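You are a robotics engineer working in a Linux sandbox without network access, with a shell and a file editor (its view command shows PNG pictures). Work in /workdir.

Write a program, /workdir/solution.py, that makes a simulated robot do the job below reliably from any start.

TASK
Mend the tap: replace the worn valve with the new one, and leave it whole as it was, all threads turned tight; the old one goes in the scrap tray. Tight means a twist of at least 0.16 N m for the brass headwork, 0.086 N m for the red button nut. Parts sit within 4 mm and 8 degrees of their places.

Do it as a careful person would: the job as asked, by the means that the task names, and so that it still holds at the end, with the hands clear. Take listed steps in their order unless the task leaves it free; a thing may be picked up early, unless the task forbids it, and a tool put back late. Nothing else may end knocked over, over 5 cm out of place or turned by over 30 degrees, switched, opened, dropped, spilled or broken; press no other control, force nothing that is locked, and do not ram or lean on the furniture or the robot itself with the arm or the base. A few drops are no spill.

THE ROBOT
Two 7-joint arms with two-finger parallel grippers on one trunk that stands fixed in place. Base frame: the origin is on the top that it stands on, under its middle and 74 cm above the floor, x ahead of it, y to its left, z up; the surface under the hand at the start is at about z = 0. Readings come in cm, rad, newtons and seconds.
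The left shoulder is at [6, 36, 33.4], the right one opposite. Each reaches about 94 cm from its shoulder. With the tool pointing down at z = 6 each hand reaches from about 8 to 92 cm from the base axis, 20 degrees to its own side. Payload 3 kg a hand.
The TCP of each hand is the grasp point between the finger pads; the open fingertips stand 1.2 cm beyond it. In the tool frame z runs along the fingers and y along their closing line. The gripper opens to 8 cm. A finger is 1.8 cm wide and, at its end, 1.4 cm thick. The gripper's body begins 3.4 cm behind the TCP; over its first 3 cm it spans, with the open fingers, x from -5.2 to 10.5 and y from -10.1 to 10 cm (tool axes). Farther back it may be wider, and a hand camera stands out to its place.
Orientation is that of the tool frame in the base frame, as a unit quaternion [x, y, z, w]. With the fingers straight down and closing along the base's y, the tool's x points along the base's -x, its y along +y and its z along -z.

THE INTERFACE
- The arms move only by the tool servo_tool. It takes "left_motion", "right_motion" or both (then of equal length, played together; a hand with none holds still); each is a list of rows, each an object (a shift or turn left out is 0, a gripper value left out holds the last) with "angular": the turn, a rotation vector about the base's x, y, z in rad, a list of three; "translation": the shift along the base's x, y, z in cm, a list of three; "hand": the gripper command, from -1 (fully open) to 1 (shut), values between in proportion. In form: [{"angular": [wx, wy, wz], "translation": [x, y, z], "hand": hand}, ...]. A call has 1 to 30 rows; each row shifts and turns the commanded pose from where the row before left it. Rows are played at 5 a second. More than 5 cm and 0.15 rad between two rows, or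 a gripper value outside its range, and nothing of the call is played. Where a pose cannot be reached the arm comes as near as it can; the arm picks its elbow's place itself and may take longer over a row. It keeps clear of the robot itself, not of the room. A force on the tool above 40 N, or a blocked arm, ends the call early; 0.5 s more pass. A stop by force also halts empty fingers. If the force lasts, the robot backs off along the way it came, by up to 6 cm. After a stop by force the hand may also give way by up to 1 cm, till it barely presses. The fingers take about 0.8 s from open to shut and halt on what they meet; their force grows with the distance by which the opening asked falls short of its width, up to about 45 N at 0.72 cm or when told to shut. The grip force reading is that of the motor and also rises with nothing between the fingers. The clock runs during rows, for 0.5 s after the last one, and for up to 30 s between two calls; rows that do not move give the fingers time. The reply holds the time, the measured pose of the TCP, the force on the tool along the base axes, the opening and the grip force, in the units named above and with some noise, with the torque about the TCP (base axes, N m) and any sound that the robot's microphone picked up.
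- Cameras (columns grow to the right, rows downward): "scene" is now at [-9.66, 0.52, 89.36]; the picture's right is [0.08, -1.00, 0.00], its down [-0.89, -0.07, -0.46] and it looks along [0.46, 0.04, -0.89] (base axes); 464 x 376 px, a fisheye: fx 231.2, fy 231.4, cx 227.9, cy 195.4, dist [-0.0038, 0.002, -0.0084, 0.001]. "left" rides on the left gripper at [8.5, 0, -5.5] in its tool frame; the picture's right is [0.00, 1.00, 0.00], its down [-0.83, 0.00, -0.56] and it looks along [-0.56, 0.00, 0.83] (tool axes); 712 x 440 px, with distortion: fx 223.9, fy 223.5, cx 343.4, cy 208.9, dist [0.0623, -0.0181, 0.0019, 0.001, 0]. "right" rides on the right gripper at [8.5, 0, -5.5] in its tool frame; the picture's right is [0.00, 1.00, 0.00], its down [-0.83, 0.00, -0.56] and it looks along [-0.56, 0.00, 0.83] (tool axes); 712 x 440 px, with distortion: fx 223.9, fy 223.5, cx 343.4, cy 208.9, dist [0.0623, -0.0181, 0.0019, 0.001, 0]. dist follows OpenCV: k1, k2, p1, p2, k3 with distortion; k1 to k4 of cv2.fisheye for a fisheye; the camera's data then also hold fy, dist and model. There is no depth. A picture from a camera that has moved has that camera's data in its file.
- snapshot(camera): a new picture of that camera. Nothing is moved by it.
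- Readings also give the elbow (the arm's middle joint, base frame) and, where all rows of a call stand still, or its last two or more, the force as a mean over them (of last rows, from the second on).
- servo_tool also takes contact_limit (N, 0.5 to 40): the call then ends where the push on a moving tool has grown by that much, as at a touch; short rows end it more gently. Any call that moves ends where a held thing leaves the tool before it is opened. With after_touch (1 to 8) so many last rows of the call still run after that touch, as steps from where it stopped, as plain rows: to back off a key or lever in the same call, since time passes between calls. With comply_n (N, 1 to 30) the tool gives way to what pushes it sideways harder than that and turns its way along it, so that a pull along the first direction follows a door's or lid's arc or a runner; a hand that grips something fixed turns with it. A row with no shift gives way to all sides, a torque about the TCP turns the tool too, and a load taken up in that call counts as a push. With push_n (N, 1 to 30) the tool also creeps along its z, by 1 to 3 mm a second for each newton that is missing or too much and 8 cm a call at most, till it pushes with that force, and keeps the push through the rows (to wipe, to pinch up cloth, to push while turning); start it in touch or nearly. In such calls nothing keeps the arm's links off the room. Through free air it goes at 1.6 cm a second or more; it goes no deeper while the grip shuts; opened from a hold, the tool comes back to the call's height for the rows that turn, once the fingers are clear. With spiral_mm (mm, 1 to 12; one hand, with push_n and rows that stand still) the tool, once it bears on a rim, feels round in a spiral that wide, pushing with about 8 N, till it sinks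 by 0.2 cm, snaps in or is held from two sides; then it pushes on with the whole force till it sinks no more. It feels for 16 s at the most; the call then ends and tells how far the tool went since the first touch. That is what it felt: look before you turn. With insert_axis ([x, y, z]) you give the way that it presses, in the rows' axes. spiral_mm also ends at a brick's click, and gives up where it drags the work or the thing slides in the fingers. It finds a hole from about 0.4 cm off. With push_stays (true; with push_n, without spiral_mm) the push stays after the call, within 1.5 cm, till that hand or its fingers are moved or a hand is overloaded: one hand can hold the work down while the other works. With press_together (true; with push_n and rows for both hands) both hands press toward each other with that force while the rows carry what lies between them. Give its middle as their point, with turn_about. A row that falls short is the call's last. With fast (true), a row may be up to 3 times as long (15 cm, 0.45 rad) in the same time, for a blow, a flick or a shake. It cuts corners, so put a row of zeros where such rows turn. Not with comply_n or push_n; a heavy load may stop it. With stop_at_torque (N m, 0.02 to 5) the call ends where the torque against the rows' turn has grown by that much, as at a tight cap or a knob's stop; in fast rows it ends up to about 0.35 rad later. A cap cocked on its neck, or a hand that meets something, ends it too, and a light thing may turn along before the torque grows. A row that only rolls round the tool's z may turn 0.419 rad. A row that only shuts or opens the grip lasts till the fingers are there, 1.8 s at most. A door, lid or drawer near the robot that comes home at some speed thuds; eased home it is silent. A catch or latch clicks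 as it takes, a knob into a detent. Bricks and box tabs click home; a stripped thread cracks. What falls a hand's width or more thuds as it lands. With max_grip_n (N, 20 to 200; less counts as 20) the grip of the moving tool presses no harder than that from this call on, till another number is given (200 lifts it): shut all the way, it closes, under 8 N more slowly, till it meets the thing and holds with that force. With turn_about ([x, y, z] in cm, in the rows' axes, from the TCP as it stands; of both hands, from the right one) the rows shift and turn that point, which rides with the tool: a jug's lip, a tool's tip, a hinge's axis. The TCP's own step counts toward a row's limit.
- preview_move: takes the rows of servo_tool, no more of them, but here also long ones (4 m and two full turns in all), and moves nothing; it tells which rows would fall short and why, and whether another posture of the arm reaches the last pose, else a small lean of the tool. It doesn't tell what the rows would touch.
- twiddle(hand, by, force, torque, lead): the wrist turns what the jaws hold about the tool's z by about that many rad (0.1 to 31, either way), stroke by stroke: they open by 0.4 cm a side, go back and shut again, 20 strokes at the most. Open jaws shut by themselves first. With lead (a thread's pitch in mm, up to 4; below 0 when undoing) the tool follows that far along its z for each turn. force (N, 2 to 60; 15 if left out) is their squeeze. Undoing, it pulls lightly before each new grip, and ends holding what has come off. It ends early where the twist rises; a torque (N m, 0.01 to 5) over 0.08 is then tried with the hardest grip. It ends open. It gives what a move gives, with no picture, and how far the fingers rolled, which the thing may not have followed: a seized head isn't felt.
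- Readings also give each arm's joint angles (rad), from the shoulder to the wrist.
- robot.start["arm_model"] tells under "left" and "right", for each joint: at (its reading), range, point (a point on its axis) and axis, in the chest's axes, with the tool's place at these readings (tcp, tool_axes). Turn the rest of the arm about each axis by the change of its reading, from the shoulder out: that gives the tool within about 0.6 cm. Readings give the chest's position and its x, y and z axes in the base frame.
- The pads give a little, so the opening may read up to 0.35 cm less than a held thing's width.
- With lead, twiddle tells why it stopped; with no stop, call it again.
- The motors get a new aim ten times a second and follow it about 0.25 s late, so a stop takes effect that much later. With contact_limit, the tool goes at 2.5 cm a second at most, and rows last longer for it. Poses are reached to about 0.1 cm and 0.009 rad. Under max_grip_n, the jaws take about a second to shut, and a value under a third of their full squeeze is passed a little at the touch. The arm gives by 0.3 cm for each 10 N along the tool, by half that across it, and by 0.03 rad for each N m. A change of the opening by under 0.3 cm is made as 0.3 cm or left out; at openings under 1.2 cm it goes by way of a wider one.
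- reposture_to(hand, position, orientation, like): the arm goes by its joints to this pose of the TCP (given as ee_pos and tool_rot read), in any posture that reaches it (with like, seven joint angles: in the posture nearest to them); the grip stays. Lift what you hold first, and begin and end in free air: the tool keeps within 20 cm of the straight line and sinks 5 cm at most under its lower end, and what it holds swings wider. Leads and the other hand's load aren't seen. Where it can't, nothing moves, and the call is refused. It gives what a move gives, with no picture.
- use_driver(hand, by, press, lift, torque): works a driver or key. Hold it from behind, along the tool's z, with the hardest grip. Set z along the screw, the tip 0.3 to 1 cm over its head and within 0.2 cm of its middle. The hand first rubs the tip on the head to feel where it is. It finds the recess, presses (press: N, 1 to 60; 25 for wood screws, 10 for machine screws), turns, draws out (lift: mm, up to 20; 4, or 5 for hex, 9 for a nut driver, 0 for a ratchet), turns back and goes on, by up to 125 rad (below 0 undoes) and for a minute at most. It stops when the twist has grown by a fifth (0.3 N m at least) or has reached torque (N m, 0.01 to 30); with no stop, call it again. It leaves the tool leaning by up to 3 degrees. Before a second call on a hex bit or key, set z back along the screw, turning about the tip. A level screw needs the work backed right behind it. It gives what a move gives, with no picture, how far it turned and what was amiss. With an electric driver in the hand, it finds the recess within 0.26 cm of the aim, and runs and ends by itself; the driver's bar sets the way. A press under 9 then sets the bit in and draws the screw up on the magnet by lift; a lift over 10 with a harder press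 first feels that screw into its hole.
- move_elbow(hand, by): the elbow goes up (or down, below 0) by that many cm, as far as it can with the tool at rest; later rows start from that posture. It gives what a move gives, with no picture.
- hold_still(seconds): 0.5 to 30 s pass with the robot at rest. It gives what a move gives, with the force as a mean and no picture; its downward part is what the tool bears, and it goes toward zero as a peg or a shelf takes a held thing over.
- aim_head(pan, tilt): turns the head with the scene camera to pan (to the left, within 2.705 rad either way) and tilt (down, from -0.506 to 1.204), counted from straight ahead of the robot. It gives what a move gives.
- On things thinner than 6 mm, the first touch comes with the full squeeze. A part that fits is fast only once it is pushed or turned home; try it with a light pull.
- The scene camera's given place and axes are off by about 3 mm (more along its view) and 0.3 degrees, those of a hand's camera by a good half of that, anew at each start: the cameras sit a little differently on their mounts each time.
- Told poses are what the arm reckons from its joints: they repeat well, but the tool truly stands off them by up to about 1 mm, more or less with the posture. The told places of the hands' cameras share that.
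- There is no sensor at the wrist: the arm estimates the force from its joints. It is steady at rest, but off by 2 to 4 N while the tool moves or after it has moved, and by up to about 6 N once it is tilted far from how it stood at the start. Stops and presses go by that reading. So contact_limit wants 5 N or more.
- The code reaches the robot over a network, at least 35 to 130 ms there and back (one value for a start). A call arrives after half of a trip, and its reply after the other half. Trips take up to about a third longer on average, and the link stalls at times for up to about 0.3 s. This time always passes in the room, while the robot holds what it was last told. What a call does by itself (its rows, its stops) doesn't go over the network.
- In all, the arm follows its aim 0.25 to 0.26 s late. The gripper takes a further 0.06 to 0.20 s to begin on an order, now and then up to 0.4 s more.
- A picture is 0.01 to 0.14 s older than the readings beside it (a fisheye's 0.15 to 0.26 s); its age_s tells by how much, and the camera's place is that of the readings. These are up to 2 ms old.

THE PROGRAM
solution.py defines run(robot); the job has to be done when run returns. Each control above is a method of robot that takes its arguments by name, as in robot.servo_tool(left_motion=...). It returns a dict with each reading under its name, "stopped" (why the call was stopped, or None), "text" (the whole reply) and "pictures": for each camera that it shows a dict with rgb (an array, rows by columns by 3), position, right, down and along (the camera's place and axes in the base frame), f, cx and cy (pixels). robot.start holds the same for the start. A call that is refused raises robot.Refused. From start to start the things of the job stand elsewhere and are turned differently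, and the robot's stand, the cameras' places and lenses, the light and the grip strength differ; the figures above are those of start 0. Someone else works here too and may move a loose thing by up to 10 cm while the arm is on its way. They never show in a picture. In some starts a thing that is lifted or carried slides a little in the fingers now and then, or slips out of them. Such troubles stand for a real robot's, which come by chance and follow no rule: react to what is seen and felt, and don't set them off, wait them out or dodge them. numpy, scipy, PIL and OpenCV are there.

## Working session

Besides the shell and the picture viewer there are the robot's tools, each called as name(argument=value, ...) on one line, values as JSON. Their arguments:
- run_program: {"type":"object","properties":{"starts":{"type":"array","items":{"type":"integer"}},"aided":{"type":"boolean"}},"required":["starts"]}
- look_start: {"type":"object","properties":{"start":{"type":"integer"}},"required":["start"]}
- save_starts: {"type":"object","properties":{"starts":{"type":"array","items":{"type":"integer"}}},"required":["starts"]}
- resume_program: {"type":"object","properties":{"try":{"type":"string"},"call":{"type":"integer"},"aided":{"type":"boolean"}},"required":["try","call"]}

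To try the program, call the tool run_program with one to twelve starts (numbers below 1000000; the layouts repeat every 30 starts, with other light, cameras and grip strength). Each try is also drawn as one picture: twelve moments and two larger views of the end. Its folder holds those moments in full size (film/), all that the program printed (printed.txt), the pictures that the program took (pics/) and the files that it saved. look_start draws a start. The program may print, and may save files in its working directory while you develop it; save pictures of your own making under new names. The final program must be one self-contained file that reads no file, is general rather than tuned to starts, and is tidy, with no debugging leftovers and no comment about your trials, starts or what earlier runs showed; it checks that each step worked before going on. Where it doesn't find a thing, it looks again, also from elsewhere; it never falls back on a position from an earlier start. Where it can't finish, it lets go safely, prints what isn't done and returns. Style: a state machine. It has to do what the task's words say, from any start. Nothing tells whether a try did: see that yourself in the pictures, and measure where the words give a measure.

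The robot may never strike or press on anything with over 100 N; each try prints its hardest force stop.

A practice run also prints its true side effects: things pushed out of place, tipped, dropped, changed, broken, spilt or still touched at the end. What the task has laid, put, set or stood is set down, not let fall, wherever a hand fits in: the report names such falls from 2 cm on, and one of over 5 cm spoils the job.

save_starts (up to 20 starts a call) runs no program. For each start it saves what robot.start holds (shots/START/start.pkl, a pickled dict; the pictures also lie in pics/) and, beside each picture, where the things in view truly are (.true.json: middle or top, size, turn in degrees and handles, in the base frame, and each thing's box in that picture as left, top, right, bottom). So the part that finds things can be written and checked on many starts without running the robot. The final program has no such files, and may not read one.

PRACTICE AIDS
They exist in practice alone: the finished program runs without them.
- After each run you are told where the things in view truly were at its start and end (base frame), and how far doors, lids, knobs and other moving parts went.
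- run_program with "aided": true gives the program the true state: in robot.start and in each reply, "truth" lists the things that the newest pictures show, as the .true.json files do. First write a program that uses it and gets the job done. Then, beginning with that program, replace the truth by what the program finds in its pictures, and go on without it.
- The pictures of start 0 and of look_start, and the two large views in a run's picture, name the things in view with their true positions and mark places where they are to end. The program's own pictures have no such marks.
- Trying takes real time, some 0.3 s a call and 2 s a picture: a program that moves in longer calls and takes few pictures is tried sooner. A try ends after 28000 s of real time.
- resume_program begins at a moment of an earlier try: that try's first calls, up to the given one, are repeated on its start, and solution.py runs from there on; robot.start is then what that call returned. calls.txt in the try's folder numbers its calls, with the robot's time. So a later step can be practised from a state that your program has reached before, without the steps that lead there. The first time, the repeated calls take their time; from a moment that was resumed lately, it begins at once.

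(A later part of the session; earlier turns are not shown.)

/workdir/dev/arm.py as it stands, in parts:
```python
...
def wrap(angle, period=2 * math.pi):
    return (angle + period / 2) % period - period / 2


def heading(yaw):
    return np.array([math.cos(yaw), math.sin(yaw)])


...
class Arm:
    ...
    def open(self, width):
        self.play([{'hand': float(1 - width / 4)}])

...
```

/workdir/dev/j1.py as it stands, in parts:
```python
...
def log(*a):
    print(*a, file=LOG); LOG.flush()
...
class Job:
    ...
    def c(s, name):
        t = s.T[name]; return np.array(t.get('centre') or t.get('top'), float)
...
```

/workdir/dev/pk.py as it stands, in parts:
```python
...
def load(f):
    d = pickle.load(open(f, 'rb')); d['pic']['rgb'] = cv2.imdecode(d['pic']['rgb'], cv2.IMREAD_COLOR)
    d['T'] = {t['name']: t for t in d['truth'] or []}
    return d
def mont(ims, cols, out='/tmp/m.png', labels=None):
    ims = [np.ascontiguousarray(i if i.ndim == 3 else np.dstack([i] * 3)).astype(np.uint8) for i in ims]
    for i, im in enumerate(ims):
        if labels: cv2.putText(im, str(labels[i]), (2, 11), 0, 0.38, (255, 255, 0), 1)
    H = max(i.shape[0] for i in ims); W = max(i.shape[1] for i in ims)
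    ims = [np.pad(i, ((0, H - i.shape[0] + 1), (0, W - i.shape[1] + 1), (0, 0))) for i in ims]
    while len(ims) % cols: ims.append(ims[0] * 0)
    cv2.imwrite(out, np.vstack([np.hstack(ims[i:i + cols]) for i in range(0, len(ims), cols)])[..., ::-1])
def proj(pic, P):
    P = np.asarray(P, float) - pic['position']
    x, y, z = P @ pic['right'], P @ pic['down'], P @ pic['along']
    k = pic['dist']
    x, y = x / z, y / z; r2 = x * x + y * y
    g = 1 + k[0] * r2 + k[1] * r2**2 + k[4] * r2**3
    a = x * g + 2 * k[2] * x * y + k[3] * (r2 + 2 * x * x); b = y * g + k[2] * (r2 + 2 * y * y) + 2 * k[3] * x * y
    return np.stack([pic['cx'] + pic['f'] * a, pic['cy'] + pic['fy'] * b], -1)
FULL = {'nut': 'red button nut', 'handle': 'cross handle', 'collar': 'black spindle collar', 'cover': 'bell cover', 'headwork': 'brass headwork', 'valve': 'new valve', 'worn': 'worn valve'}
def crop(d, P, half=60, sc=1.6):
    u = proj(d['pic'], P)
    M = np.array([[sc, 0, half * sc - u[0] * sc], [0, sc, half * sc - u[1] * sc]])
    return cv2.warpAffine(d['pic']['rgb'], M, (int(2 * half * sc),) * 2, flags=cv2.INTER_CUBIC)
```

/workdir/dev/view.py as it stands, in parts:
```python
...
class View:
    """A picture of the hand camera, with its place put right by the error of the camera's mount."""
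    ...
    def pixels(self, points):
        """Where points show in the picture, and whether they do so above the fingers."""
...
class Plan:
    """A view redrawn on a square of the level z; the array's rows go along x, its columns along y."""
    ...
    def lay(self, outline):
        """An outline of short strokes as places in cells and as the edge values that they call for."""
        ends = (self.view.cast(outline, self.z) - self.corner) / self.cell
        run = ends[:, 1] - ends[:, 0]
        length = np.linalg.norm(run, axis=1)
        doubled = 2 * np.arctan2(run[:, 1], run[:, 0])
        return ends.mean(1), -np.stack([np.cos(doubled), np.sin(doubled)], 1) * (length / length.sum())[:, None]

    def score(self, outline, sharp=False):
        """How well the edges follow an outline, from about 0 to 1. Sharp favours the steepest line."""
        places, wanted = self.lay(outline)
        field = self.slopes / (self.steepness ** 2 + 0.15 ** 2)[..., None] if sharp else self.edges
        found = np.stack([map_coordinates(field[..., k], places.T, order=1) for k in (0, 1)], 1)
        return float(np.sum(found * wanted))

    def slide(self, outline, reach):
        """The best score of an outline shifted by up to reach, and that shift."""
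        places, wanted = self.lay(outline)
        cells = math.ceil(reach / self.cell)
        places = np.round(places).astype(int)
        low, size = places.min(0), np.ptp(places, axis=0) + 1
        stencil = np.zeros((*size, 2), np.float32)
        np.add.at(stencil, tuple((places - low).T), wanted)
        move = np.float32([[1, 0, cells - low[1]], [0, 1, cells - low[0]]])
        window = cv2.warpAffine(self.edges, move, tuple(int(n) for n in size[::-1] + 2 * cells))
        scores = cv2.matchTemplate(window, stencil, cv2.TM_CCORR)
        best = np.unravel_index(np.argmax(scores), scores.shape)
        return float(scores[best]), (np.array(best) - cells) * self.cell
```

View /tmp/m.png

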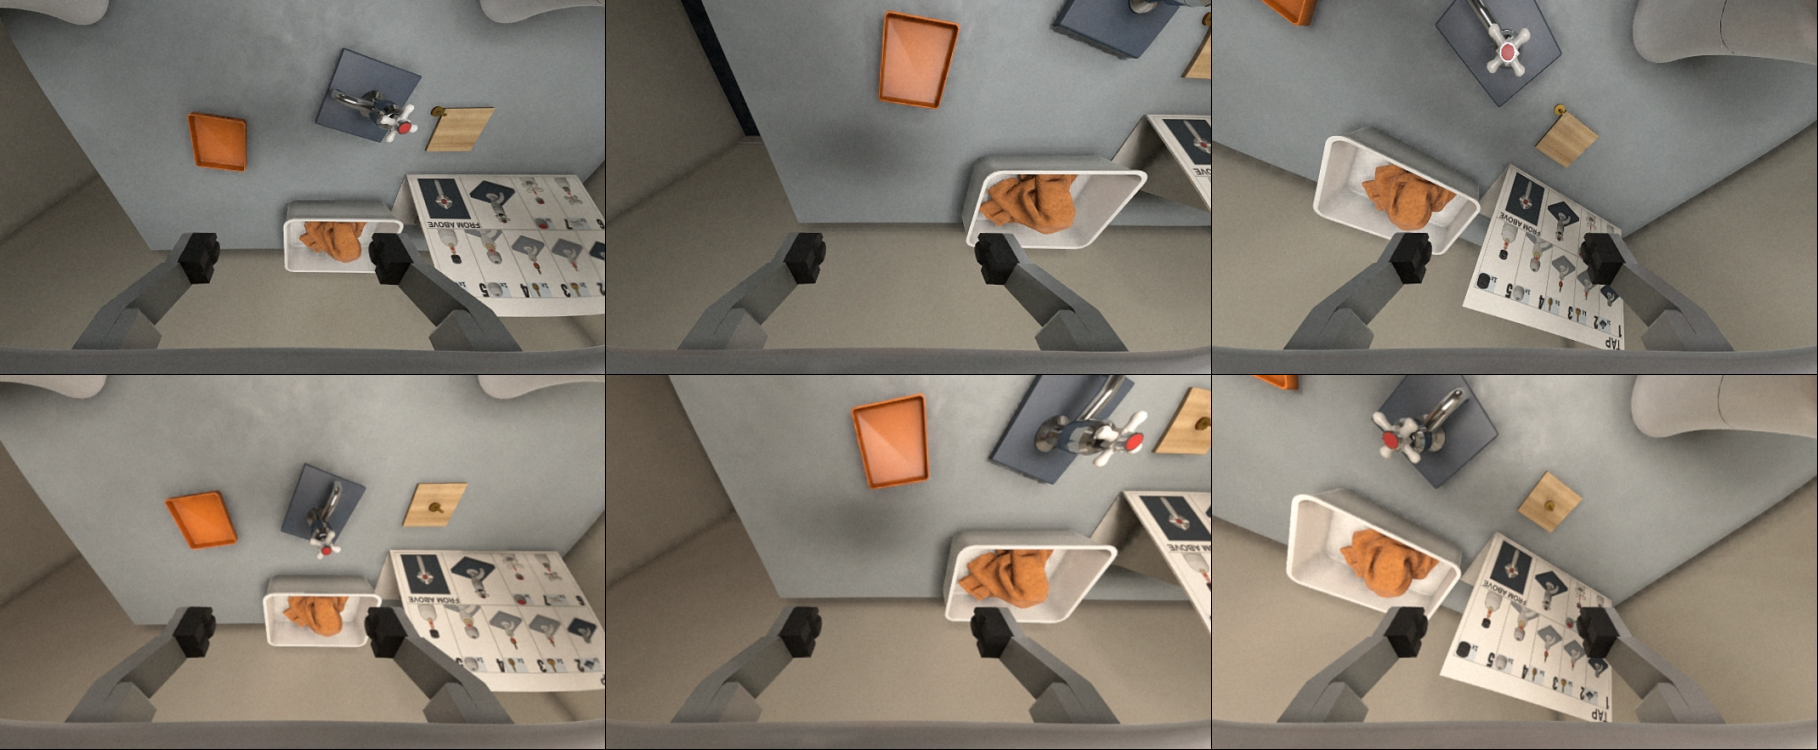

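```bash
cd /workdir/dev; cat > t_look.py <<'E'
exec(open('/workdir/dev/arm.py').read()); exec(open('/workdir/dev/view.py').read())
import sys; sys.path.insert(0,'/workdir/dev')
from pk import *
R='/workdir/runs/'
def side(d,c,z0,z1,w=2.4,res=50):
    pic=d['pic']; n=np.array(pic['position'][:2])-c[:2]; n/=np.linalg.norm(n); t=np.array([-n[1],n[0]])
    U,Z=np.meshgrid(np.arange(-w,w,1/res),np.arange(z1,z0,-1/res))
    uv=proj(pic,np.stack([c[0]+U*t[0],c[1]+U*t[1],Z],-1)).astype(np.float32)
    im=cv2.remap(pic['rgb'],uv[...,0],uv[...,1],cv2.INTER_CUBIC); im=((im/255.)**.6*255).astype(np.uint8)
    return im
ims=[]
for r in ('022_start3','022_start10'):
  for tag in ('nut','handle','collar','cover','headwork'):
    d=load(sorted(glob.glob(R+r+f'/*parked_{tag}.pk'))[0]); c=np.array(d['T'][FULL[tag]]['centre'])
    p=Plan(View(d['pic'],np.zeros(6)),c,3.3,0.8 if tag!='headwork' else 2.2,0.025)
    im=((p.rgb/255)**.7*255)[::-1,::-1].copy()
    for k in range(-3,4): im[0:5,132+k*40]=255; im[132+k*40,0:5]=255
    ims.append(im)
  d=load(sorted(glob.glob(R+r+f'/*find_valve.pk'))[0]); ims.append(crop(d,d['T']['new valve']['centre'],44,3))
for r in ('022_start3','022_start10'):
  for tag,n in (('low_nut','nut'),('low_handle','handle'),('low_collar','collar'),('low_cover','cover'),('low_headwork','headwork'),('there_valve','valve')):
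    d=load(sorted(glob.glob(R+r+f'/*{tag}.pk'))[-1]); ims.append(crop(d,d['T'][FULL[n]]['centre'],66,2))
mont(ims,6)
E
python3 t_look.py
```

```text
(no output)
```

View /tmp/m.png

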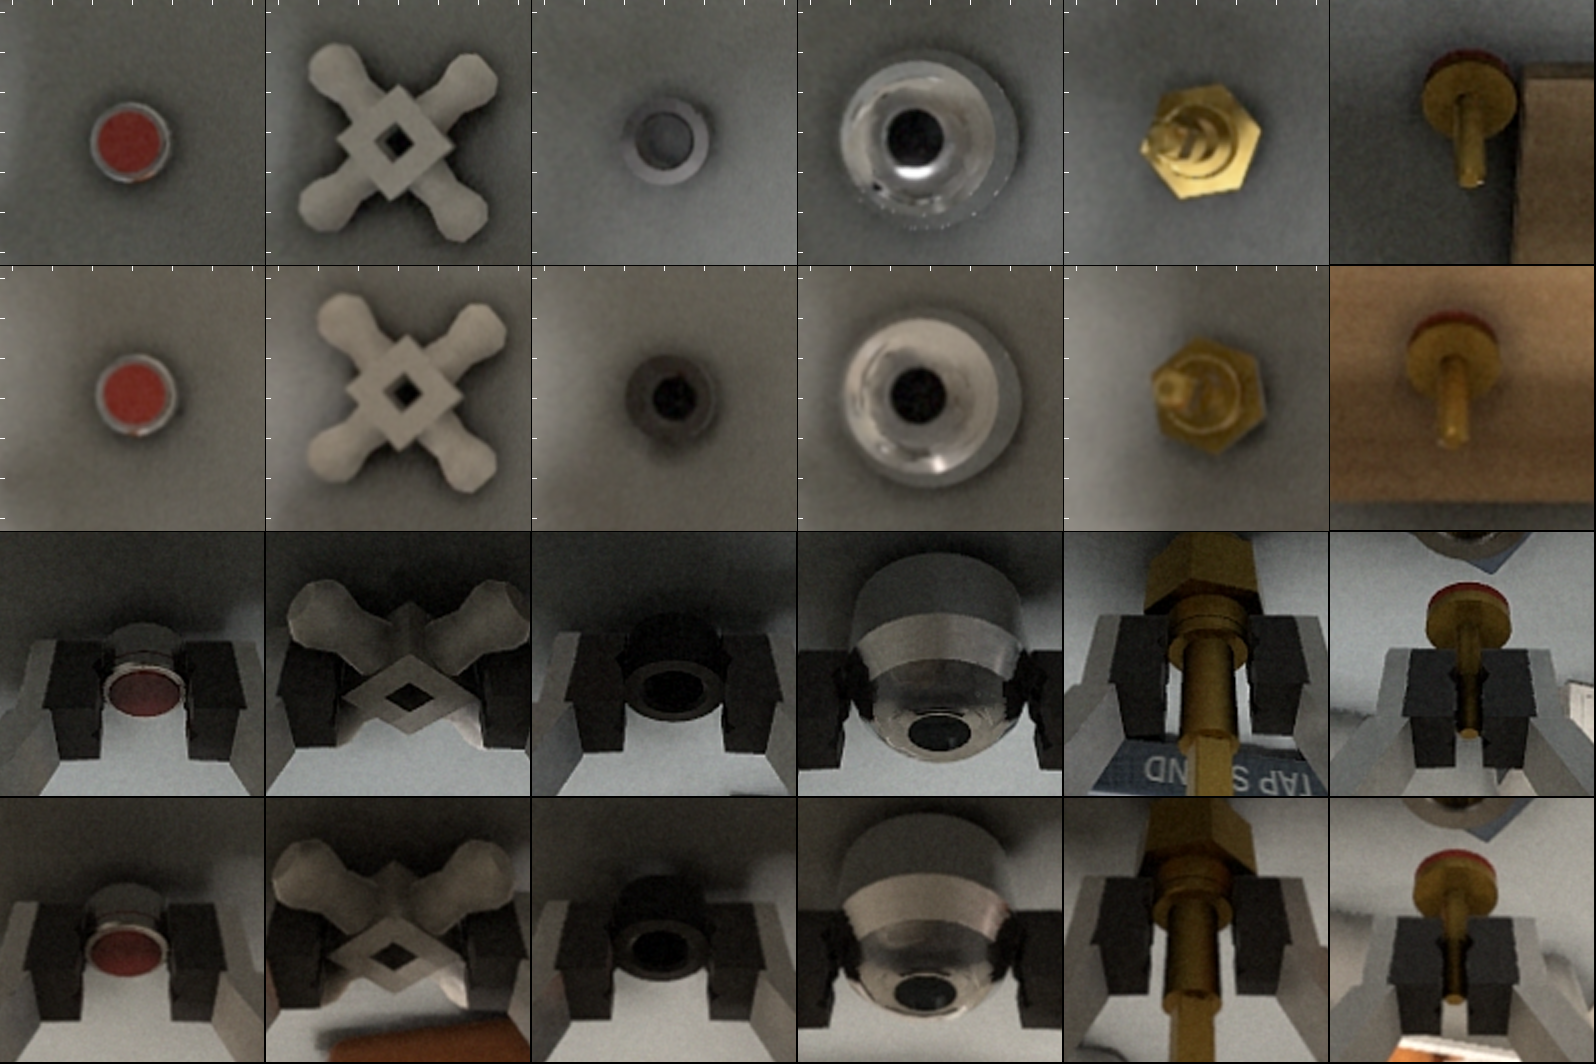

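```bash
cd /workdir/dev; cat > t_look.py <<'E'
exec(open('/workdir/dev/arm.py').read()); exec(open('/workdir/dev/view.py').read())
import sys; sys.path.insert(0,'/workdir/dev')
from pk import *
R='/workdir/runs/'
ims=[];L=[]
for f in sorted(glob.glob(R+'023_*/*lying*.pk')):
    d=load(f); n=FULL[f.split('_')[-1][:-3]]; t=d['T'].get(n)
    if n=='new valve': t=d['T'].get('worn valve')
    if t is None or t['tilt']<5: continue
    print(f[18:],t['centre'],t['size'],t['yaw'],t['tilt'],t['foot_top_z'])
    im=crop(d,t['centre'],64,1.7); ims.append(((im/255)**.7*255)); L.append(f[18:30]+' %d'%t['tilt'])
mont(ims,7,labels=L)
E
python3 t_look.py
```

```text
start0/012_lying_nut.pk [48.5, -26.2, 0.6] [1.9, 1.9, 1.2] 71.0 180 [0.0, 1.2]
start0/013_lying_nut.pk [48.5, -26.2, 0.6] [1.9, 1.9, 1.2] 71.0 180 [0.0, 1.2]
start0/017_lying_handle.pk [41.0, -33.4, 0.7] [5.8, 5.8, 1.3] 31.0 180 [0.0, 1.3]
start0/018_lying_handle.pk [41.0, -33.4, 0.7] [5.8, 5.8, 1.3] 31.0 180 [0.0, 1.3]
start2/025_lying_headwork.pk [40.9, -4.8, 1.0] [2.6, 3.0, 6.7] -5.0 104 [-1.1, 3.0]
start2/026_lying_headwork.pk [40.9, -4.8, 1.0] [2.6, 3.0, 6.7] -5.0 104 [-1.1, 3.0]
start2/030_lying_valve.pk [53.2, -16.1, 0.7] [2.1, 2.1, 3.3] -42.0 107 [-1.1, 2.6]
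start2/031_lying_valve.pk [53.2, -16.1, 0.7] [2.1, 2.1, 3.3] -42.0 107 [-1.1, 2.6]
start26/011_lying_nut.pk [41.5, -16.3, 0.6] [1.9, 1.9, 1.2] -87.0 180 [0.0, 1.2]
start26/012_lying_nut.pk [41.5, -16.3, 0.6] [1.9, 1.9, 1.2] -87.0 180 [0.0, 1.2]
start26/016_lying_handle.pk [51.4, -9.0, 0.7] [5.8, 5.8, 1.3] -117.0 180 [0.0, 1.3]
start26/017_lying_handle.pk [51.4, -9.0, 0.7] [5.8, 5.8, 1.3] -117.0 180 [0.0, 1.3]
start26/020_lying_collar.pk [42.2, -6.4, 1.0] [2.0, 2.1, 1.2] 81.0 90 [-0.4, 2.4]
start26/021_lying_collar.pk [42.2, -6.4, 1.0] [2.0, 2.1, 1.2] 81.0 90 [-0.4, 2.4]
start28/015_lying_handle.pk [19.9, -0.7, 0.7] [5.8, 5.8, 1.3] 178.0 180 [0.0, 1.3]
start28/016_lying_handle.pk [19.9, -0.7, 0.7] [5.8, 5.8, 1.3] 178.0 180 [0.0, 1.3]
start28/022_lying_cover.pk [19.0, 2.0, 2.2] [4.0, 4.2, 3.0] -78.0 24 [-0.1, 4.5]
start28/023_lying_cover.pk [19.0, 2.0, 2.2] [4.0, 4.2, 3.0] -78.0 24 [-0.1, 4.5]
start29/013_lying_nut.pk [58.9, -15.3, 0.6] [1.9, 1.9, 1.2] 83.0 180 [0.0, 1.2]
start29/014_lying_nut.pk [58.9, -15.3, 0.6] [1.9, 1.9, 1.2] 83.0 180 [0.0, 1.2]
start29/022_lying_collar.pk [50.4, -11.2, 1.0] [2.0, 2.1, 1.2] -25.0 90 [-0.3, 2.3]
start29/023_lying_collar.pk [50.4, -11.2, 1.0] [2.0, 2.1, 1.2] -25.0 90 [-0.3, 2.3]
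start29/027_lying_cover.pk [43.4, -10.3, 1.5] [4.0, 4.2, 3.0] -6.0 180 [0.0, 3.0]
start29/028_lying_cover.pk [43.4, -10.3, 1.5] [4.0, 4.2, 3.0] -6.0 180 [0.0, 3.0]
start29/031_lying_headwork.pk [24.9, 12.4, 1.0] [2.6, 3.0, 6.7] 92.0 104 [-1.1, 3.0]
start29/032_lying_headwork.pk [24.9, 12.4, 1.0] [2.6, 3.0, 6.7] 92.0 104 [-1.1, 3.0]
start29/035_lying_valve.pk [48.6, -14.8, 0.7] [2.1, 2.1, 3.3] 24.0 107 [-1.1, 2.6]
start29/036_lying_valve.pk [48.6, -14.8, 0.7] [2.1, 2.1, 3.3] 24.0 107 [-1.1, 2.6]
start8/011_lying_nut.pk [36.0, -6.0, 0.9] [1.9, 1.9, 1.2] 162.0 87 [-0.4, 2.3]
start8/012_lying_nut.pk [36.0, -6.0, 0.9] [1.9, 1.9, 1.2] 162.0 87 [-0.4, 2.3]
start8/015_lying_handle.pk [36.6, -9.9, 0.7] [5.8, 5.8, 1.3] 156.0 180 [0.0, 1.3]
start8/016_lying_handle.pk [36.6, -9.9, 0.7] [5.8, 5.8, 1.3] 156.0 180 [0.0, 1.3]
```

View /tmp/m.png

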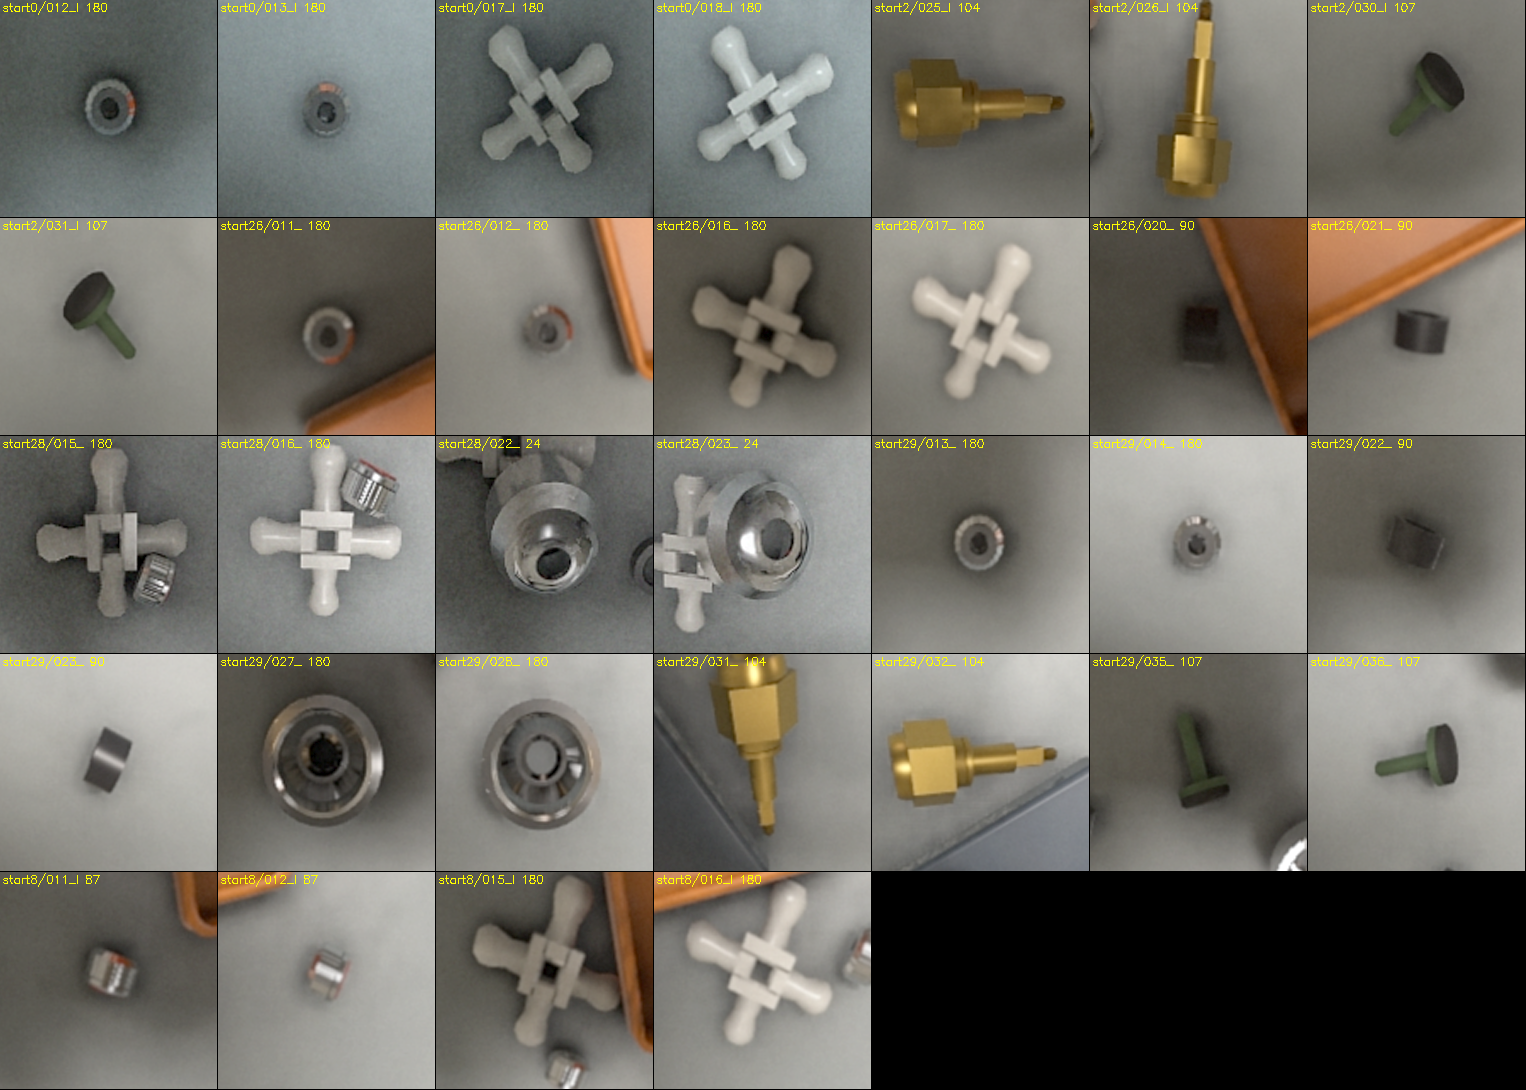

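```bash
cd /workdir/dev; cat > shapes.py <<'E'


def strokes(*lines, spacing=0.15):
    """Lines through points, cut into short strokes: an array of stroke, end and axis."""
    pieces = []
    for line in lines:
        for start, end in zip(np.asarray(line, float), np.asarray(line, float)[1:]):
            points = np.linspace(start, end, math.ceil(np.linalg.norm(end - start) / spacing + 1e-6) + 1)
            pieces.append(np.stack([points[:-1], points[1:]], 1))
    return np.concatenate(pieces)


def ring(z, radius, sides=24):
    """A closed line round the upright axis; radius is that of the circle inside it."""
    angles = (2 * np.arange(sides + 1) + 1) * math.pi / sides
    radius = radius / math.cos(math.pi / sides)
    return np.stack([radius * np.cos(angles), radius * np.sin(angles), np.full(sides + 1, z)], 1)


def rectangle(z, length, width):
    return ring(z, 0.5, 4) * [length, width, 1]


def placed(points, at, yaw=0.0, tilt=0.0):
    return points @ Rotation.from_euler('yz', [tilt, yaw]).as_matrix().T + at


class Shape:
    """A turned thing: its rims as (height, radius) or (height, radius, sides), and further lines on it."""

    def __init__(self, rims, marks=(), symmetry=0.0):
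        self.heights, self.radii = np.array([rim[:2] for rim in rims]).T
        self.height, self.symmetry = self.heights[-1], symmetry
        self.lines = strokes(*(ring(*rim) for rim in rims), *marks)

    def rest(self, tilt):
        """How high its middle is over what it rests on."""
        return float(np.max(self.radii * math.sin(tilt) - (self.heights - self.height / 2) * math.cos(tilt)))

    def outline(self, middle, yaw, tilt, eye):
        """The rims, marks and flanks that can be seen from eye."""
        half = np.array([0, 0, self.height / 2])
        eye = Rotation.from_euler('yz', [tilt, yaw]).inv().apply(eye - middle) + half
        lines = [self.lines]
        for h0, r0, h1, r1 in zip(self.heights, self.radii, self.heights[1:], self.radii[1:]):
            graze = (r0 + (r1 - r0) / max(h1 - h0, 1e-3) * (eye[2] - h0)) / max(math.hypot(*eye[:2]), 1e-3)
            if h1 - h0 > 0.1 and abs(graze) < 1:
                for angle in math.atan2(eye[1], eye[0]) + np.array([-1, 1]) * math.acos(graze):
                    lines.append(strokes([[*r0 * heading(angle), h0], [*r1 * heading(angle), h1]]))
        lines = np.concatenate(lines)
        rays = eye - lines.mean(1)
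        steps = np.geomspace(0.08, 6, 24)[:, None, None]
        probes = lines.mean(1) + steps * rays / np.linalg.norm(rays, axis=1, keepdims=True)
        inside = np.hypot(probes[..., 0], probes[..., 1]) < np.interp(probes[..., 2], self.heights, self.radii, 0, 0) - 0.02
        return placed(lines[~inside.any(0)] - half, middle, yaw, tilt)


ARM_EDGE = np.array([[0.97, 0.45, 0.65], [1.6, 0.45, 0.65], [2.3, 0.65, 0.65], [2.72, 0.55, 0.65], [2.9, 0.25, 0.65]])
CROSS = [placed(np.vstack([ARM_EDGE, ARM_EDGE[::-1] * [1, -1, 1]]), 0, k * math.pi / 2) for k in range(4)]

NUT_SHAPE = Shape([(0, 0.68), (0.22, 0.9), (1.1, 0.9), (1.2, 0.73)], [ring(0, 0.28)])
HANDLE_SHAPE = Shape([(0, 0.96, 4), (1.3, 0.96, 4)], [*CROSS, ring(1.3, 0.37, 4)], math.pi / 2)
COLLAR_SHAPE = Shape([(0, 1.02), (1.2, 1.02)], [ring(0, 0.62), ring(1.2, 0.62)])
COVER_SHAPE = Shape([(0, 2.08), (1.5, 2.08), (2.2, 1.75), (3.0, 0.62)], [ring(0, 1.7)])
HEADWORK_SHAPE = Shape([(0, 1.1), (0.6, 1.1), (0.6, 1.3, 6), (2.2, 1.3, 6), (2.2, 0.87), (2.8, 0.87), (2.8, 0.52),
                        (4.8, 0.52), (4.8, 0.32, 4), (6.05, 0.32, 4), (6.05, 0.22), (6.7, 0.22)], symmetry=math.pi)
VALVE_SHAPE = Shape([(0, 1.05), (0.6, 1.05), (0.6, 0.3), (3.3, 0.3)])
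E
cat > base.py <<'E'
import sys, time; sys.path.insert(0,'/workdir/dev')
for _f in ('arm','view','shapes'): exec(open('/workdir/dev/%s.py'%_f).read())
from pk import *
R='/workdir/runs/'
def r2(v,n=2): return np.round(np.asarray(v,float),n).tolist()
def overlay(view, outline, half=60, sc=2.2, gamma=0.7):
    u,v,_=view.pixels(outline); c=np.array([u.mean(),v.mean()])
    M=np.array([[sc,0,half*sc-c[0]*sc],[0,sc,half*sc-c[1]*sc]])
    im=cv2.warpAffine(view.picture['rgb'],M,(int(2*half*sc),)*2,flags=cv2.INTER_CUBIC); im=((im/255)**gamma*255).astype(np.uint8)
    for a,b in zip(u.mean(1),v.mean(1)):
        x,y=M@[a,b,1]; 
        if 0<=x<im.shape[1]-1 and 0<=y<im.shape[0]-1: im[int(round(y)),int(round(x))]=(0,255,0)
    return im
SH={'nut':NUT_SHAPE,'handle':HANDLE_SHAPE,'collar':COLLAR_SHAPE,'cover':COVER_SHAPE,'headwork':HEADWORK_SHAPE,'valve':VALVE_SHAPE}
E
cat > t_fit.py <<'E'
exec(open('/workdir/dev/base.py').read())
def fit(view, shape, middle, tilt, yaws, reach):
    plan=Plan(view,middle,reach+5,middle[2],0.05); best=(-1,)
    for yaw in yaws:
        s,d=plan.slide(shape.outline(middle,yaw,tilt,view.origin),reach)
        if s>best[0]: best=(s,d,yaw)
    at=middle+[*best[1],0]; yaw=best[2]
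    for k in range(2):
        o=shape.outline(at,yaw,tilt,view.origin)-at
        r=minimize(lambda p:-plan.score(placed(o,at+[p[0],p[1],0],p[2]),True),[0,0,0],method='Nelder-Mead',options=dict(initial_simplex=np.vstack([np.zeros(3),np.eye(3)*0.08]),xatol=3e-3,fatol=1e-3))
        at=at+[r.x[0],r.x[1],0]; yaw+=r.x[2]
    o=shape.outline(at,yaw,tilt,view.origin)
    return plan.score(o),at,yaw,o
if __name__=='__main__':
  ims=[];L=[]
  for r in ('022_start3','022_start10'):
   for pre in ('parked_','low_'):
    for tag in SH:
      f=sorted(glob.glob(R+r+f'/*{pre if tag!="valve" else ("find_" if pre=="parked_" else "there_")}{tag}.pk'))[-1]
      d=load(f); t=d['T'][FULL[tag]]; c=np.array(t['centre']); v=View(d['pic'],np.zeros(6)); sh=SH[tag]
      t0=time.time(); s,at,yaw,o=fit(v,sh,c,0,np.arange(0,sh.symmetry+1e-3,0.09),0.8)
      ims.append(overlay(v,o)); L.append('%.2f %s %d'%(s,r2(at-c)[:2],wrap(math.degrees(yaw)-t['yaw'],180 if tag=='headwork' else 90)))
  print(time.time()-t0)
  mont(ims,6,labels=L)
E
python3 t_fit.py
```

```text
0.06072425842285156
```

View /tmp/m.png

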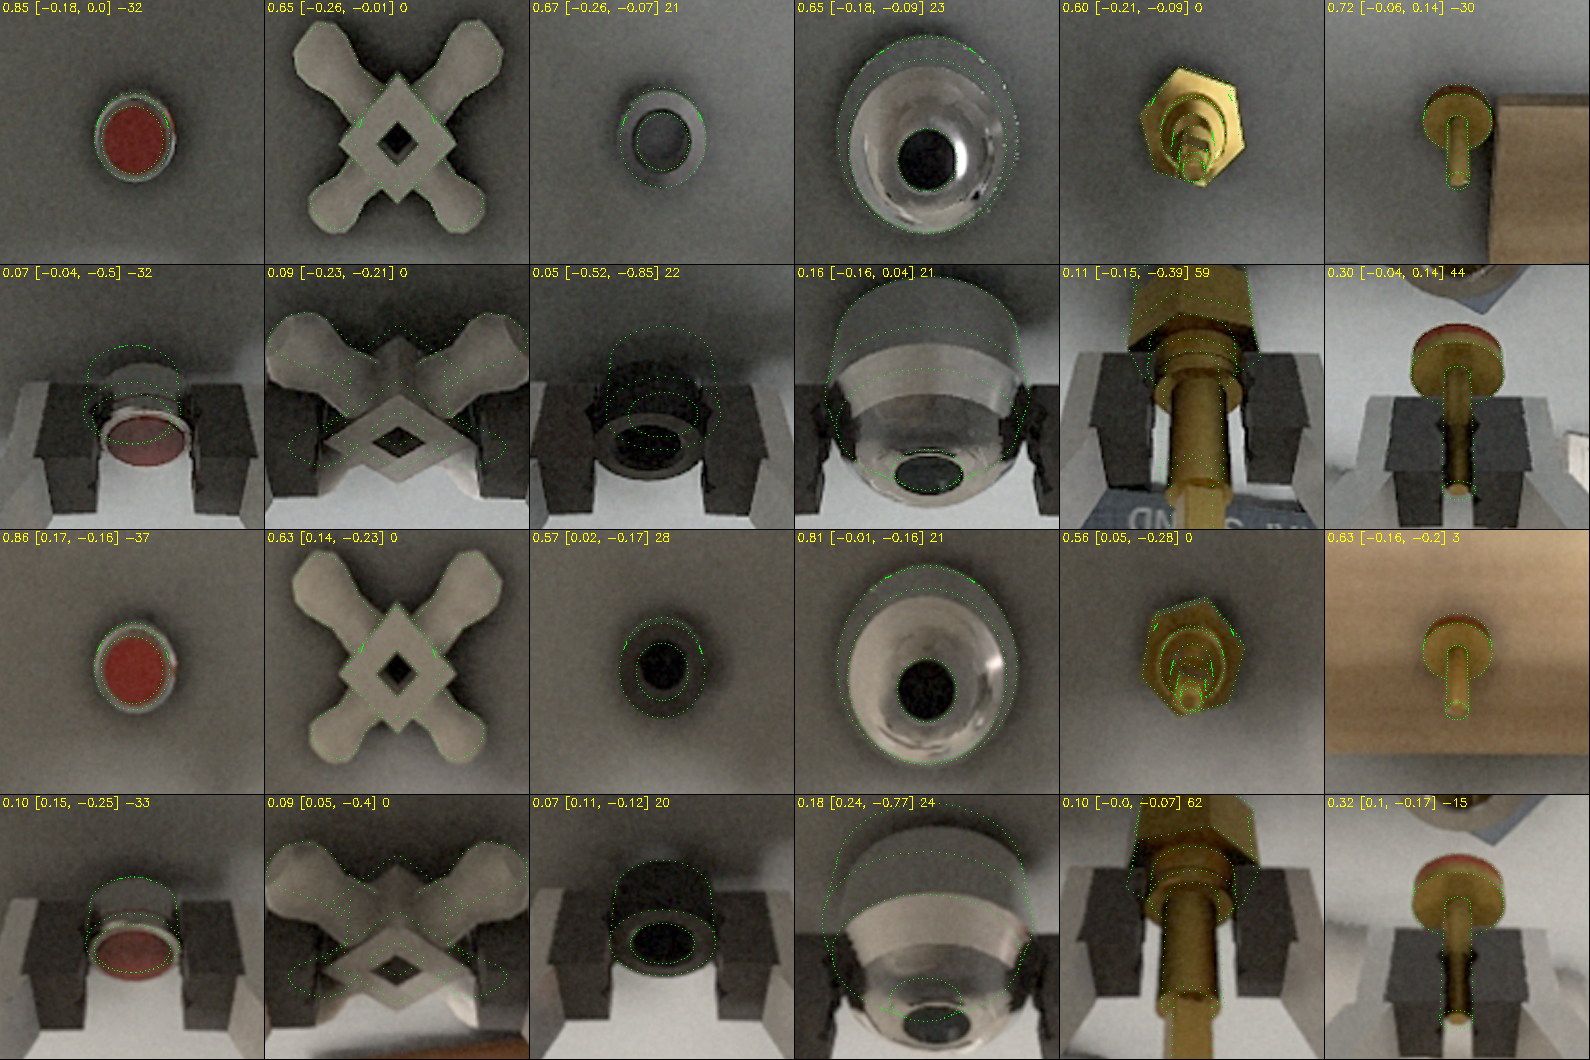

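```bash
cd /workdir/dev; python3 - <<'E'
s=open('view.py').read()
old=s[s.index('    def slide(self'):]
new='''    def slide(self, outline, cells):
        """The scores of an outline shifted by up to so many cells either way."""
        places, wanted = self.lay(outline)
        places = np.round(places).astype(int)
        low, size = places.min(0), np.ptp(places, axis=0) + 1
        stencil = np.zeros((*size, 2), np.float32)
        np.add.at(stencil, tuple((places - low).T), wanted)
        move = np.float32([[1, 0, cells - low[1]], [0, 1, cells - low[0]]])
        window = cv2.warpAffine(self.edges, move, tuple(int(n) for n in size[::-1] + 2 * cells))
        return cv2.matchTemplate(window, stencil, cv2.TM_CCORR)
'''
open('view.py','w').write(s.replace(old,new))
s=open('shapes.py').read()
s=s.replace("Shape([(0, 2.08), (1.5, 2.08), (2.2, 1.75), (3.0, 0.62)], [ring(0, 1.7)])","Shape([(0, 2.05), (1.75, 2.05), (2.5, 1.7), (3.0, 0.62)], [ring(0, 1.7)])")
open('shapes.py','w').write(s)
E
cat > match.py <<'E'


@dataclass
class Place:
    """Where a thing is: its middle, its yaw, how far its axis tilts towards that yaw, and how well it showed."""
    middle: np.ndarray
    yaw: float = 0.0
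    tilt: float = 0.0
    score: float = 0.0

    @property
    def xy(self):
        return self.middle[:2]

    @property
    def axis(self):
        return np.append(math.sin(self.tilt) * heading(self.yaw), math.cos(self.tilt))


def match(plans, shape, guess, reach, yaws):
    """Where within reach of a guess, and at which yaw, a shape lies best on the edges of the plans."""
    cell = plans[0].cell
    cells = math.ceil(reach / cell)
    place = Place(guess.middle, guess.yaw, guess.tilt, -1.0)
    for yaw in yaws:
        scores = sum(plan.slide(shape.outline(guess.middle, yaw, guess.tilt, plan.view.origin), cells) for plan in plans)
        if scores.max() > place.score:
            shift = (np.array(np.unravel_index(scores.argmax(), scores.shape)) - cells) * cell
            place = Place(guess.middle + [*shift, 0], yaw, guess.tilt, scores.max())
    for _ in range(2):
        outlines = [shape.outline(place.middle, place.yaw, place.tilt, plan.view.origin) - place.middle for plan in plans]

        def fit(change, sharp=True):
            at = place.middle + [*change[:2], 0]
            return np.mean([plan.score(placed(outline, at, change[2]), sharp) for plan, outline in zip(plans, outlines)])

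        simplex = np.vstack([np.zeros(3), np.diag([2 * cell, 2 * cell, 0.04])])
        change = minimize(lambda change: -fit(change), simplex[0], method='Nelder-Mead',
                          options={'initial_simplex': simplex, 'xatol': 0.005, 'fatol': 0.002}).x
        place = Place(place.middle + [*change[:2], 0], place.yaw + change[2], place.tilt, fit(change, False))
    return place


class Drawing:
    """A thing that is known by a few lines."""

    def __init__(self, *lines, spacing=0.4):
        self.lines = strokes(*lines, spacing=spacing)

    def outline(self, middle, yaw, tilt, eye):
        return placed(self.lines, middle, yaw)


def redness(plan):
    red, green, blue = np.moveaxis(plan.tone, -1, 0)
    return (red - green - 1.5 * np.maximum(green - blue, 0)) * plan.seen


BUTTON = Drawing(ring(0, 0.73), spacing=0.1)
BUTTON_TOP = 16.2


def find_button(view, near, reach):
    """The red button on the whole tap, or None."""
    plan = Plan(view, near, reach + 2, BUTTON_TOP, 0.05)
    red = cv2.blur(redness(plan), (17, 17))
    if red.max() < 0.3:
        return None
    rough = np.append(plan.xy.reshape(-1, 2)[red.argmax()], BUTTON_TOP)
    weights = np.clip(redness(plan) - 0.25, 0, 0.15) * (np.linalg.norm(plan.xy - rough[:2], axis=-1) < 1.4)
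    rough[:2] = np.average(plan.xy.reshape(-1, 2), axis=0, weights=weights.ravel())
    return match([plan], BUTTON, Place(rough), 0.1, [0.0])


def fit_mount(views, buttons):
    """The tap's axis and the error of the camera's mount that best explain where the button showed."""
    shown = [np.array(view.pixels(button.middle)[:2]) for view, button in zip(views, buttons)]

    def misses(unknowns):
        button = np.append(unknowns[:2], BUTTON_TOP)
        due = [np.array(View(view.picture, unknowns[2:]).pixels(button)[:2]) for view in views]
        return np.concatenate([np.ravel(np.subtract(due, shown)) / 0.6, unknowns[2:] / np.repeat([0.17, 0.003], 3)])

    unknowns = least_squares(misses, np.append(buttons[-1].xy, np.zeros(6)), loss='soft_l1', f_scale=2.0).x
    return unknowns[:2], unknowns[2:]
E
sed -i "s/('arm','view','shapes')/('arm','view','shapes','match')/" base.py
cat > t_cal.py <<'E'
exec(open('/workdir/dev/base.py').read())
import re
for r in sorted(glob.glob(R+'02[12]_start*')):
    if '.' in r: continue
    fs=sorted(glob.glob(r+'/*survey.pk'))+sorted(glob.glob(r+'/*tap_whole.pk'))+sorted(glob.glob(r+'/*tap_axis.pk'))
    D=[load(f) for f in fs]; c=np.array(D[0]['T']['red button nut']['centre'])
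    V=[View(d['pic'],np.zeros(6)) for d in D]; B=[find_button(v,c,2) for v in V]
    txt=open(r+'/log.txt').read(); ta=[eval(x) for x in re.findall(r'touch axis (\[.*?\])',txt)]
    print(r[14:],[('%.2f'%b.score if b else None) for b in B],'truth',r2(c[:2]),'touch',ta)
    for sub in ([0,2,3,4,5,6,7],[0,2,3,4,6],):
        sub=[i for i in sub if i<len(B) and B[i]]
        ax,m=fit_mount([V[i] for i in sub],[B[i] for i in sub])
        out=[]
        for tag in ('nut','handle','collar','cover','headwork','valve'):
            for f in sorted(glob.glob(r+f'/*parked_{tag}.pk'))[:tag!='valve']+sorted(glob.glob(r+f'/*find_{tag}.pk'))[-1:]:
                d=load(f); t=d['T'].get(FULL[tag])
                if not t: continue
                cc=np.array(t['centre']); v=View(d['pic'],m); sh=SH[tag]
                p=match([Plan(v,cc,6,cc[2],0.05)],sh,Place(cc),1.0,np.arange(0,sh.symmetry+1e-3,0.09)); out.append(p.xy-cc[:2])
        print('   axis-touch',r2(ax-ta[0]),'mount',r2(m[:3]),r2(m[3:]*1000,1),'parts mean',r2(np.mean(out,0)),'sd',r2(np.std(out,0)),'last',r2(out[-1]))
E
python3 t_cal.py
```

```text
021_start14 ['0.89', None, '0.85', '0.80', '0.92', '0.90', '0.85', '0.73'] truth [29.3, 20.8] touch [[29.35, 20.79], [29.36, 20.79]]
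   axis-touch [0.1, -0.02] mount [-0.07, -0.23, 0.29] [2.0, -3.4, 0.9] parts mean [0.1, -0.04] sd [0.04, 0.05] last [0.16, -0.01]
   axis-touch [0.11, -0.02] mount [-0.06, -0.24, 0.32] [1.6, -3.2, 0.6] parts mean [0.1, -0.05] sd [0.04, 0.05] last [0.16, -0.01]
022_start1 ['0.89', None, None, '0.91', '0.91', '0.93', '0.97', '0.94'] truth [21.5, 12.8] touch [[21.48, 12.78], [21.51, 12.77]]
   axis-touch [-0.01, 0.12] mount [-0.01, 0.13, 0.04] [-1.3, -0.5, 1.8] parts mean [-0.05, 0.12] sd [0.04, 0.05] last [-0.06, 0.08]
   axis-touch [-0.0, 0.12] mount [-0.0, 0.14, -0.01] [-1.8, -0.8, 1.3] parts mean [-0.05, 0.11] sd [0.04, 0.05] last [-0.03, 0.09]
022_start10 ['0.88', '0.91', '0.86', '0.89', '0.85', '0.91', '0.96', '0.93'] truth [33.9, 6.1] touch [[33.86, 6.08], [33.86, 6.05]]
   axis-touch [-0.03, -0.09] mount [0.11, -0.02, 0.23] [-3.6, 0.4, -1.4] parts mean [-0.05, -0.06] sd [0.07, 0.03] last [-0.1, -0.09]
   axis-touch [-0.04, -0.08] mount [0.12, -0.01, 0.18] [-3.5, 0.9, -2.2] parts mean [-0.07, -0.05] sd [0.06, 0.03] last [-0.08, -0.07]
022_start17 ['0.90', None, '0.88', '0.87', '0.92', '0.87', '0.96', '0.96'] truth [33.1, 15.3] touch [[33.15, 15.3]]
numpy/_core/fromnumeric.py:3860: RuntimeWarning: Mean of empty slice.
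  return _methods._mean(a, axis=axis, dtype=dtype,
numpy/_core/_methods.py:144: RuntimeWarning: invalid value encountered in scalar divide
  ret = ret.dtype.type(ret / rcount)
numpy/_core/_methods.py:222: RuntimeWarning: Degrees of freedom <= 0 for slice
  ret = _var(a, axis=axis, dtype=dtype, out=out, ddof=ddof,
numpy/_core/_methods.py:180: RuntimeWarning: invalid value encountered in divide
  arrmean = um.true_divide(arrmean, div, out=arrmean,
numpy/_core/_methods.py:214: RuntimeWarning: invalid value encountered in scalar divide
  ret = ret.dtype.type(ret / rcount)
Traceback (most recent call last):
  File "/workdir/dev/t_cal.py", line 20, in <module>
    print('   axis-touch',r2(ax-ta[0]),'mount',r2(m[:3]),r2(m[3:]*1000,1),'parts mean',r2(np.mean(out,0)),'sd',r2(np.std(out,0)),'last',r2(out[-1]))
                                                                                                                                           ~~~^^^^
IndexError: list index out of range
```

```bash
cd /workdir/dev; cat > t_sur.py <<'E'
exec(open('/workdir/dev/base.py').read())
PLATE = Drawing(rectangle(0, 16, 14) + [1.5, 0, 0])
TRAY = Drawing(rectangle(0, 12, 13))
BOARD = Drawing(rectangle(0, 10, 10))
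TUB = Drawing(rectangle(0, 23, 30))
LEAFLET = Drawing([[8, -21, 15], [0, -21, 0], [0, 21, 0], [8, 21, 15]])
ims=[]
for r in sorted(glob.glob(R+'02[123]_start*')):
    if '.' in r: continue
    D=[load(f) for f in sorted(glob.glob(r+'/*survey.pk'))]; K=D[-1]['known']
    V=[View(d['pic'],np.zeros(6)) for d in D]; t0=time.time()
    plans=[Plan(v,(32,5),25,16.2,0.15) for v in V]
    red=sum(cv2.blur(redness(p),(7,7)).clip(0,0.6) for p in plans); b=plans[0].xy.reshape(-1,2)[red.argmax()]
    sec=(red*(np.linalg.norm(plans[0].xy-b,axis=-1)>3)).max()
    out=[r[14:],'red %.2f/%.2f'%(red.max(),sec),r2(b-K['red button nut']['centre'][:2],1)]
    def find(sh,mid,reach,z,yaws,size):
        P=[Plan(v,mid,reach+size,z,0.25) for v in V]
        return match(P,sh,Place(np.array([*mid,z])),reach,yaws)
    p=find(PLATE,b,0.7,2.3,np.arange(0,6.28,0.04),13); out+=['plate %.2f %d'%(p.score,wrap(math.degrees(p.yaw)+90-K['pillar tap']['yaw'],360)),r2(p.xy-b,1)]
    for n,sh,z,per,st,size in (('scrap tray',TRAY,2.5,math.pi,0.06,9),('spares board',BOARD,0.9,math.pi/2,0.06,8),('white washing tub',TUB,9,math.pi,0.03,19)):
        p=find(sh,(38,5),42,z,np.arange(0,per,st),size); out+=[n[-4:]+' %.2f'%p.score,r2(p.xy-K[n]['centre'][:2],1)]
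    p=find(LEAFLET,(45,40),25,0,np.arange(-0.6,0.6,0.02),40)
    for k in range(2): p=find(LEAFLET,p.xy,8,0,p.yaw+np.arange(-0.06,0.07,0.02),45)
    out+=['leaf %.2f'%p.score,r2(p.xy-K['tap leaflet']['centre'][:2],1),r2(p.yaw),K['tap leaflet']['yaw'],'%.1fs'%(time.time()-t0)]
    print(*out)
E
python3 t_sur.py
```

```text
021_start14 red 1.20/0.00 [0.0, 0.3] plate 0.62 0 [0.1, -0.1] tray 0.41 [0.1, 0.2] oard 0.58 [0.2, 0.5]  tub 0.51 [-0.2, 0.5] leaf 0.35 [-9.2, 0.5] -0.02 -91.0 11.4s
022_start1 red 0.60/0.12 [-0.6, -0.1] plate 0.44 0 [-0.0, -0.2] tray 0.39 [-0.4, 0.5] oard 0.56 [-0.5, -0.2]  tub 0.64 [-0.2, 0.2] leaf 0.43 [-10.0, -0.3] 0.0 -90.0 12.3s
022_start10 red 1.80/0.14 [-0.5, -0.3] plate 0.60 0 [-0.0, 0.0] tray 0.61 [-0.6, -0.1] oard 0.73 [-0.3, -0.2]  tub 0.43 [-1.0, -0.8] leaf 0.56 [-9.5, -0.1] -0.0 -90.0 10.3s
022_start17 red 1.41/0.16 [0.1, -0.5] plate 0.65 0 [-0.2, 0.2] tray 0.45 [-0.3, -0.2] oard 0.62 [0.0, -0.3]  tub 0.65 [-0.5, -0.8] leaf 0.50 [-9.5, -0.3] 0.01 -90.0 9.1s
022_start23 red 0.60/0.11 [-0.2, -0.1] plate 0.32 0 [0.1, 0.2] tray 0.38 [0.0, 0.5] oard 0.53 [-0.0, -0.1]  tub 0.72 [0.2, -0.5] leaf 0.57 [-9.6, 0.5] -0.06 -94.0 9.2s
022_start3 red 1.05/0.26 [-0.4, -0.0] plate 0.57 0 [-0.0, 0.2] tray 0.64 [-0.4, 0.2] oard 0.64 [-0.2, 0.2]  tub 0.41 [-1.0, -0.5] leaf 0.52 [-9.8, 0.1] 0.0 -90.0 9.2s
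022_start7 red 0.99/0.14 [-0.4, -0.4] plate 0.44 0 [-0.2, -0.3] tray 0.39 [-0.7, 0.3] oard 0.55 [-0.4, -0.5]  tub 0.63 [-0.2, 0.0] leaf 0.40 [-10.1, -0.8] -0.0 -90.0 9.1s
023_start0 red 0.60/0.17 [-0.2, -0.2] plate 0.47 0 [-0.0, -0.2] tray 0.48 [-0.2, -0.1] oard 0.69 [0.0, -0.3]  tub 0.54 [-0.5, -0.8] leaf 0.63 [-9.5, -1.3] 0.12 -84.0 9.0s
023_start2 red 0.70/0.00 [0.1, 0.1] plate 0.52 0 [-0.4, -0.3] tray 0.50 [-0.6, 0.4] oard 0.56 [-0.2, -0.2]  tub 0.48 [-0.8, -0.7] leaf 0.41 [-9.7, 0.1] -0.04 -92.0 9.0s
023_start26 red 1.80/0.00 [-0.1, 0.0] plate 0.61 0 [0.1, 0.1] tray 0.72 [-0.1, 0.1] oard 0.58 [0.2, 0.1]  tub 0.40 [-0.5, -0.3] leaf 0.35 [-9.3, 0.1] 0.03 -89.0 9.3s
023_start28 red 1.10/0.20 [-0.2, -0.2] plate 0.52 0 [-0.1, -0.2] tray 0.57 [-0.2, -0.0] oard 0.62 [-0.2, -0.2]  tub 0.41 [-0.7, -0.8] leaf 0.52 [-9.7, 0.7] -0.07 -94.0 9.4s
023_start29 red 1.80/0.14 [-0.3, -0.6] plate 0.70 0 [0.1, 0.1] tray 0.45 [6.7, 27.9] oard 0.60 [-0.0, -0.6]  tub 0.46 [-0.8, -0.8] leaf 0.45 [-9.6, -0.2] -0.04 -92.0 9.2s
023_start8 red 1.10/0.03 [-0.2, -0.3] plate 0.58 0 [-0.2, -0.1] tray 0.46 [-0.5, 0.0] oard 0.53 [-0.3, -0.3]  tub 0.48 [-1.0, -0.7] leaf 0.35 [-9.8, -0.3] 0.01 -89.0 9.1s
```

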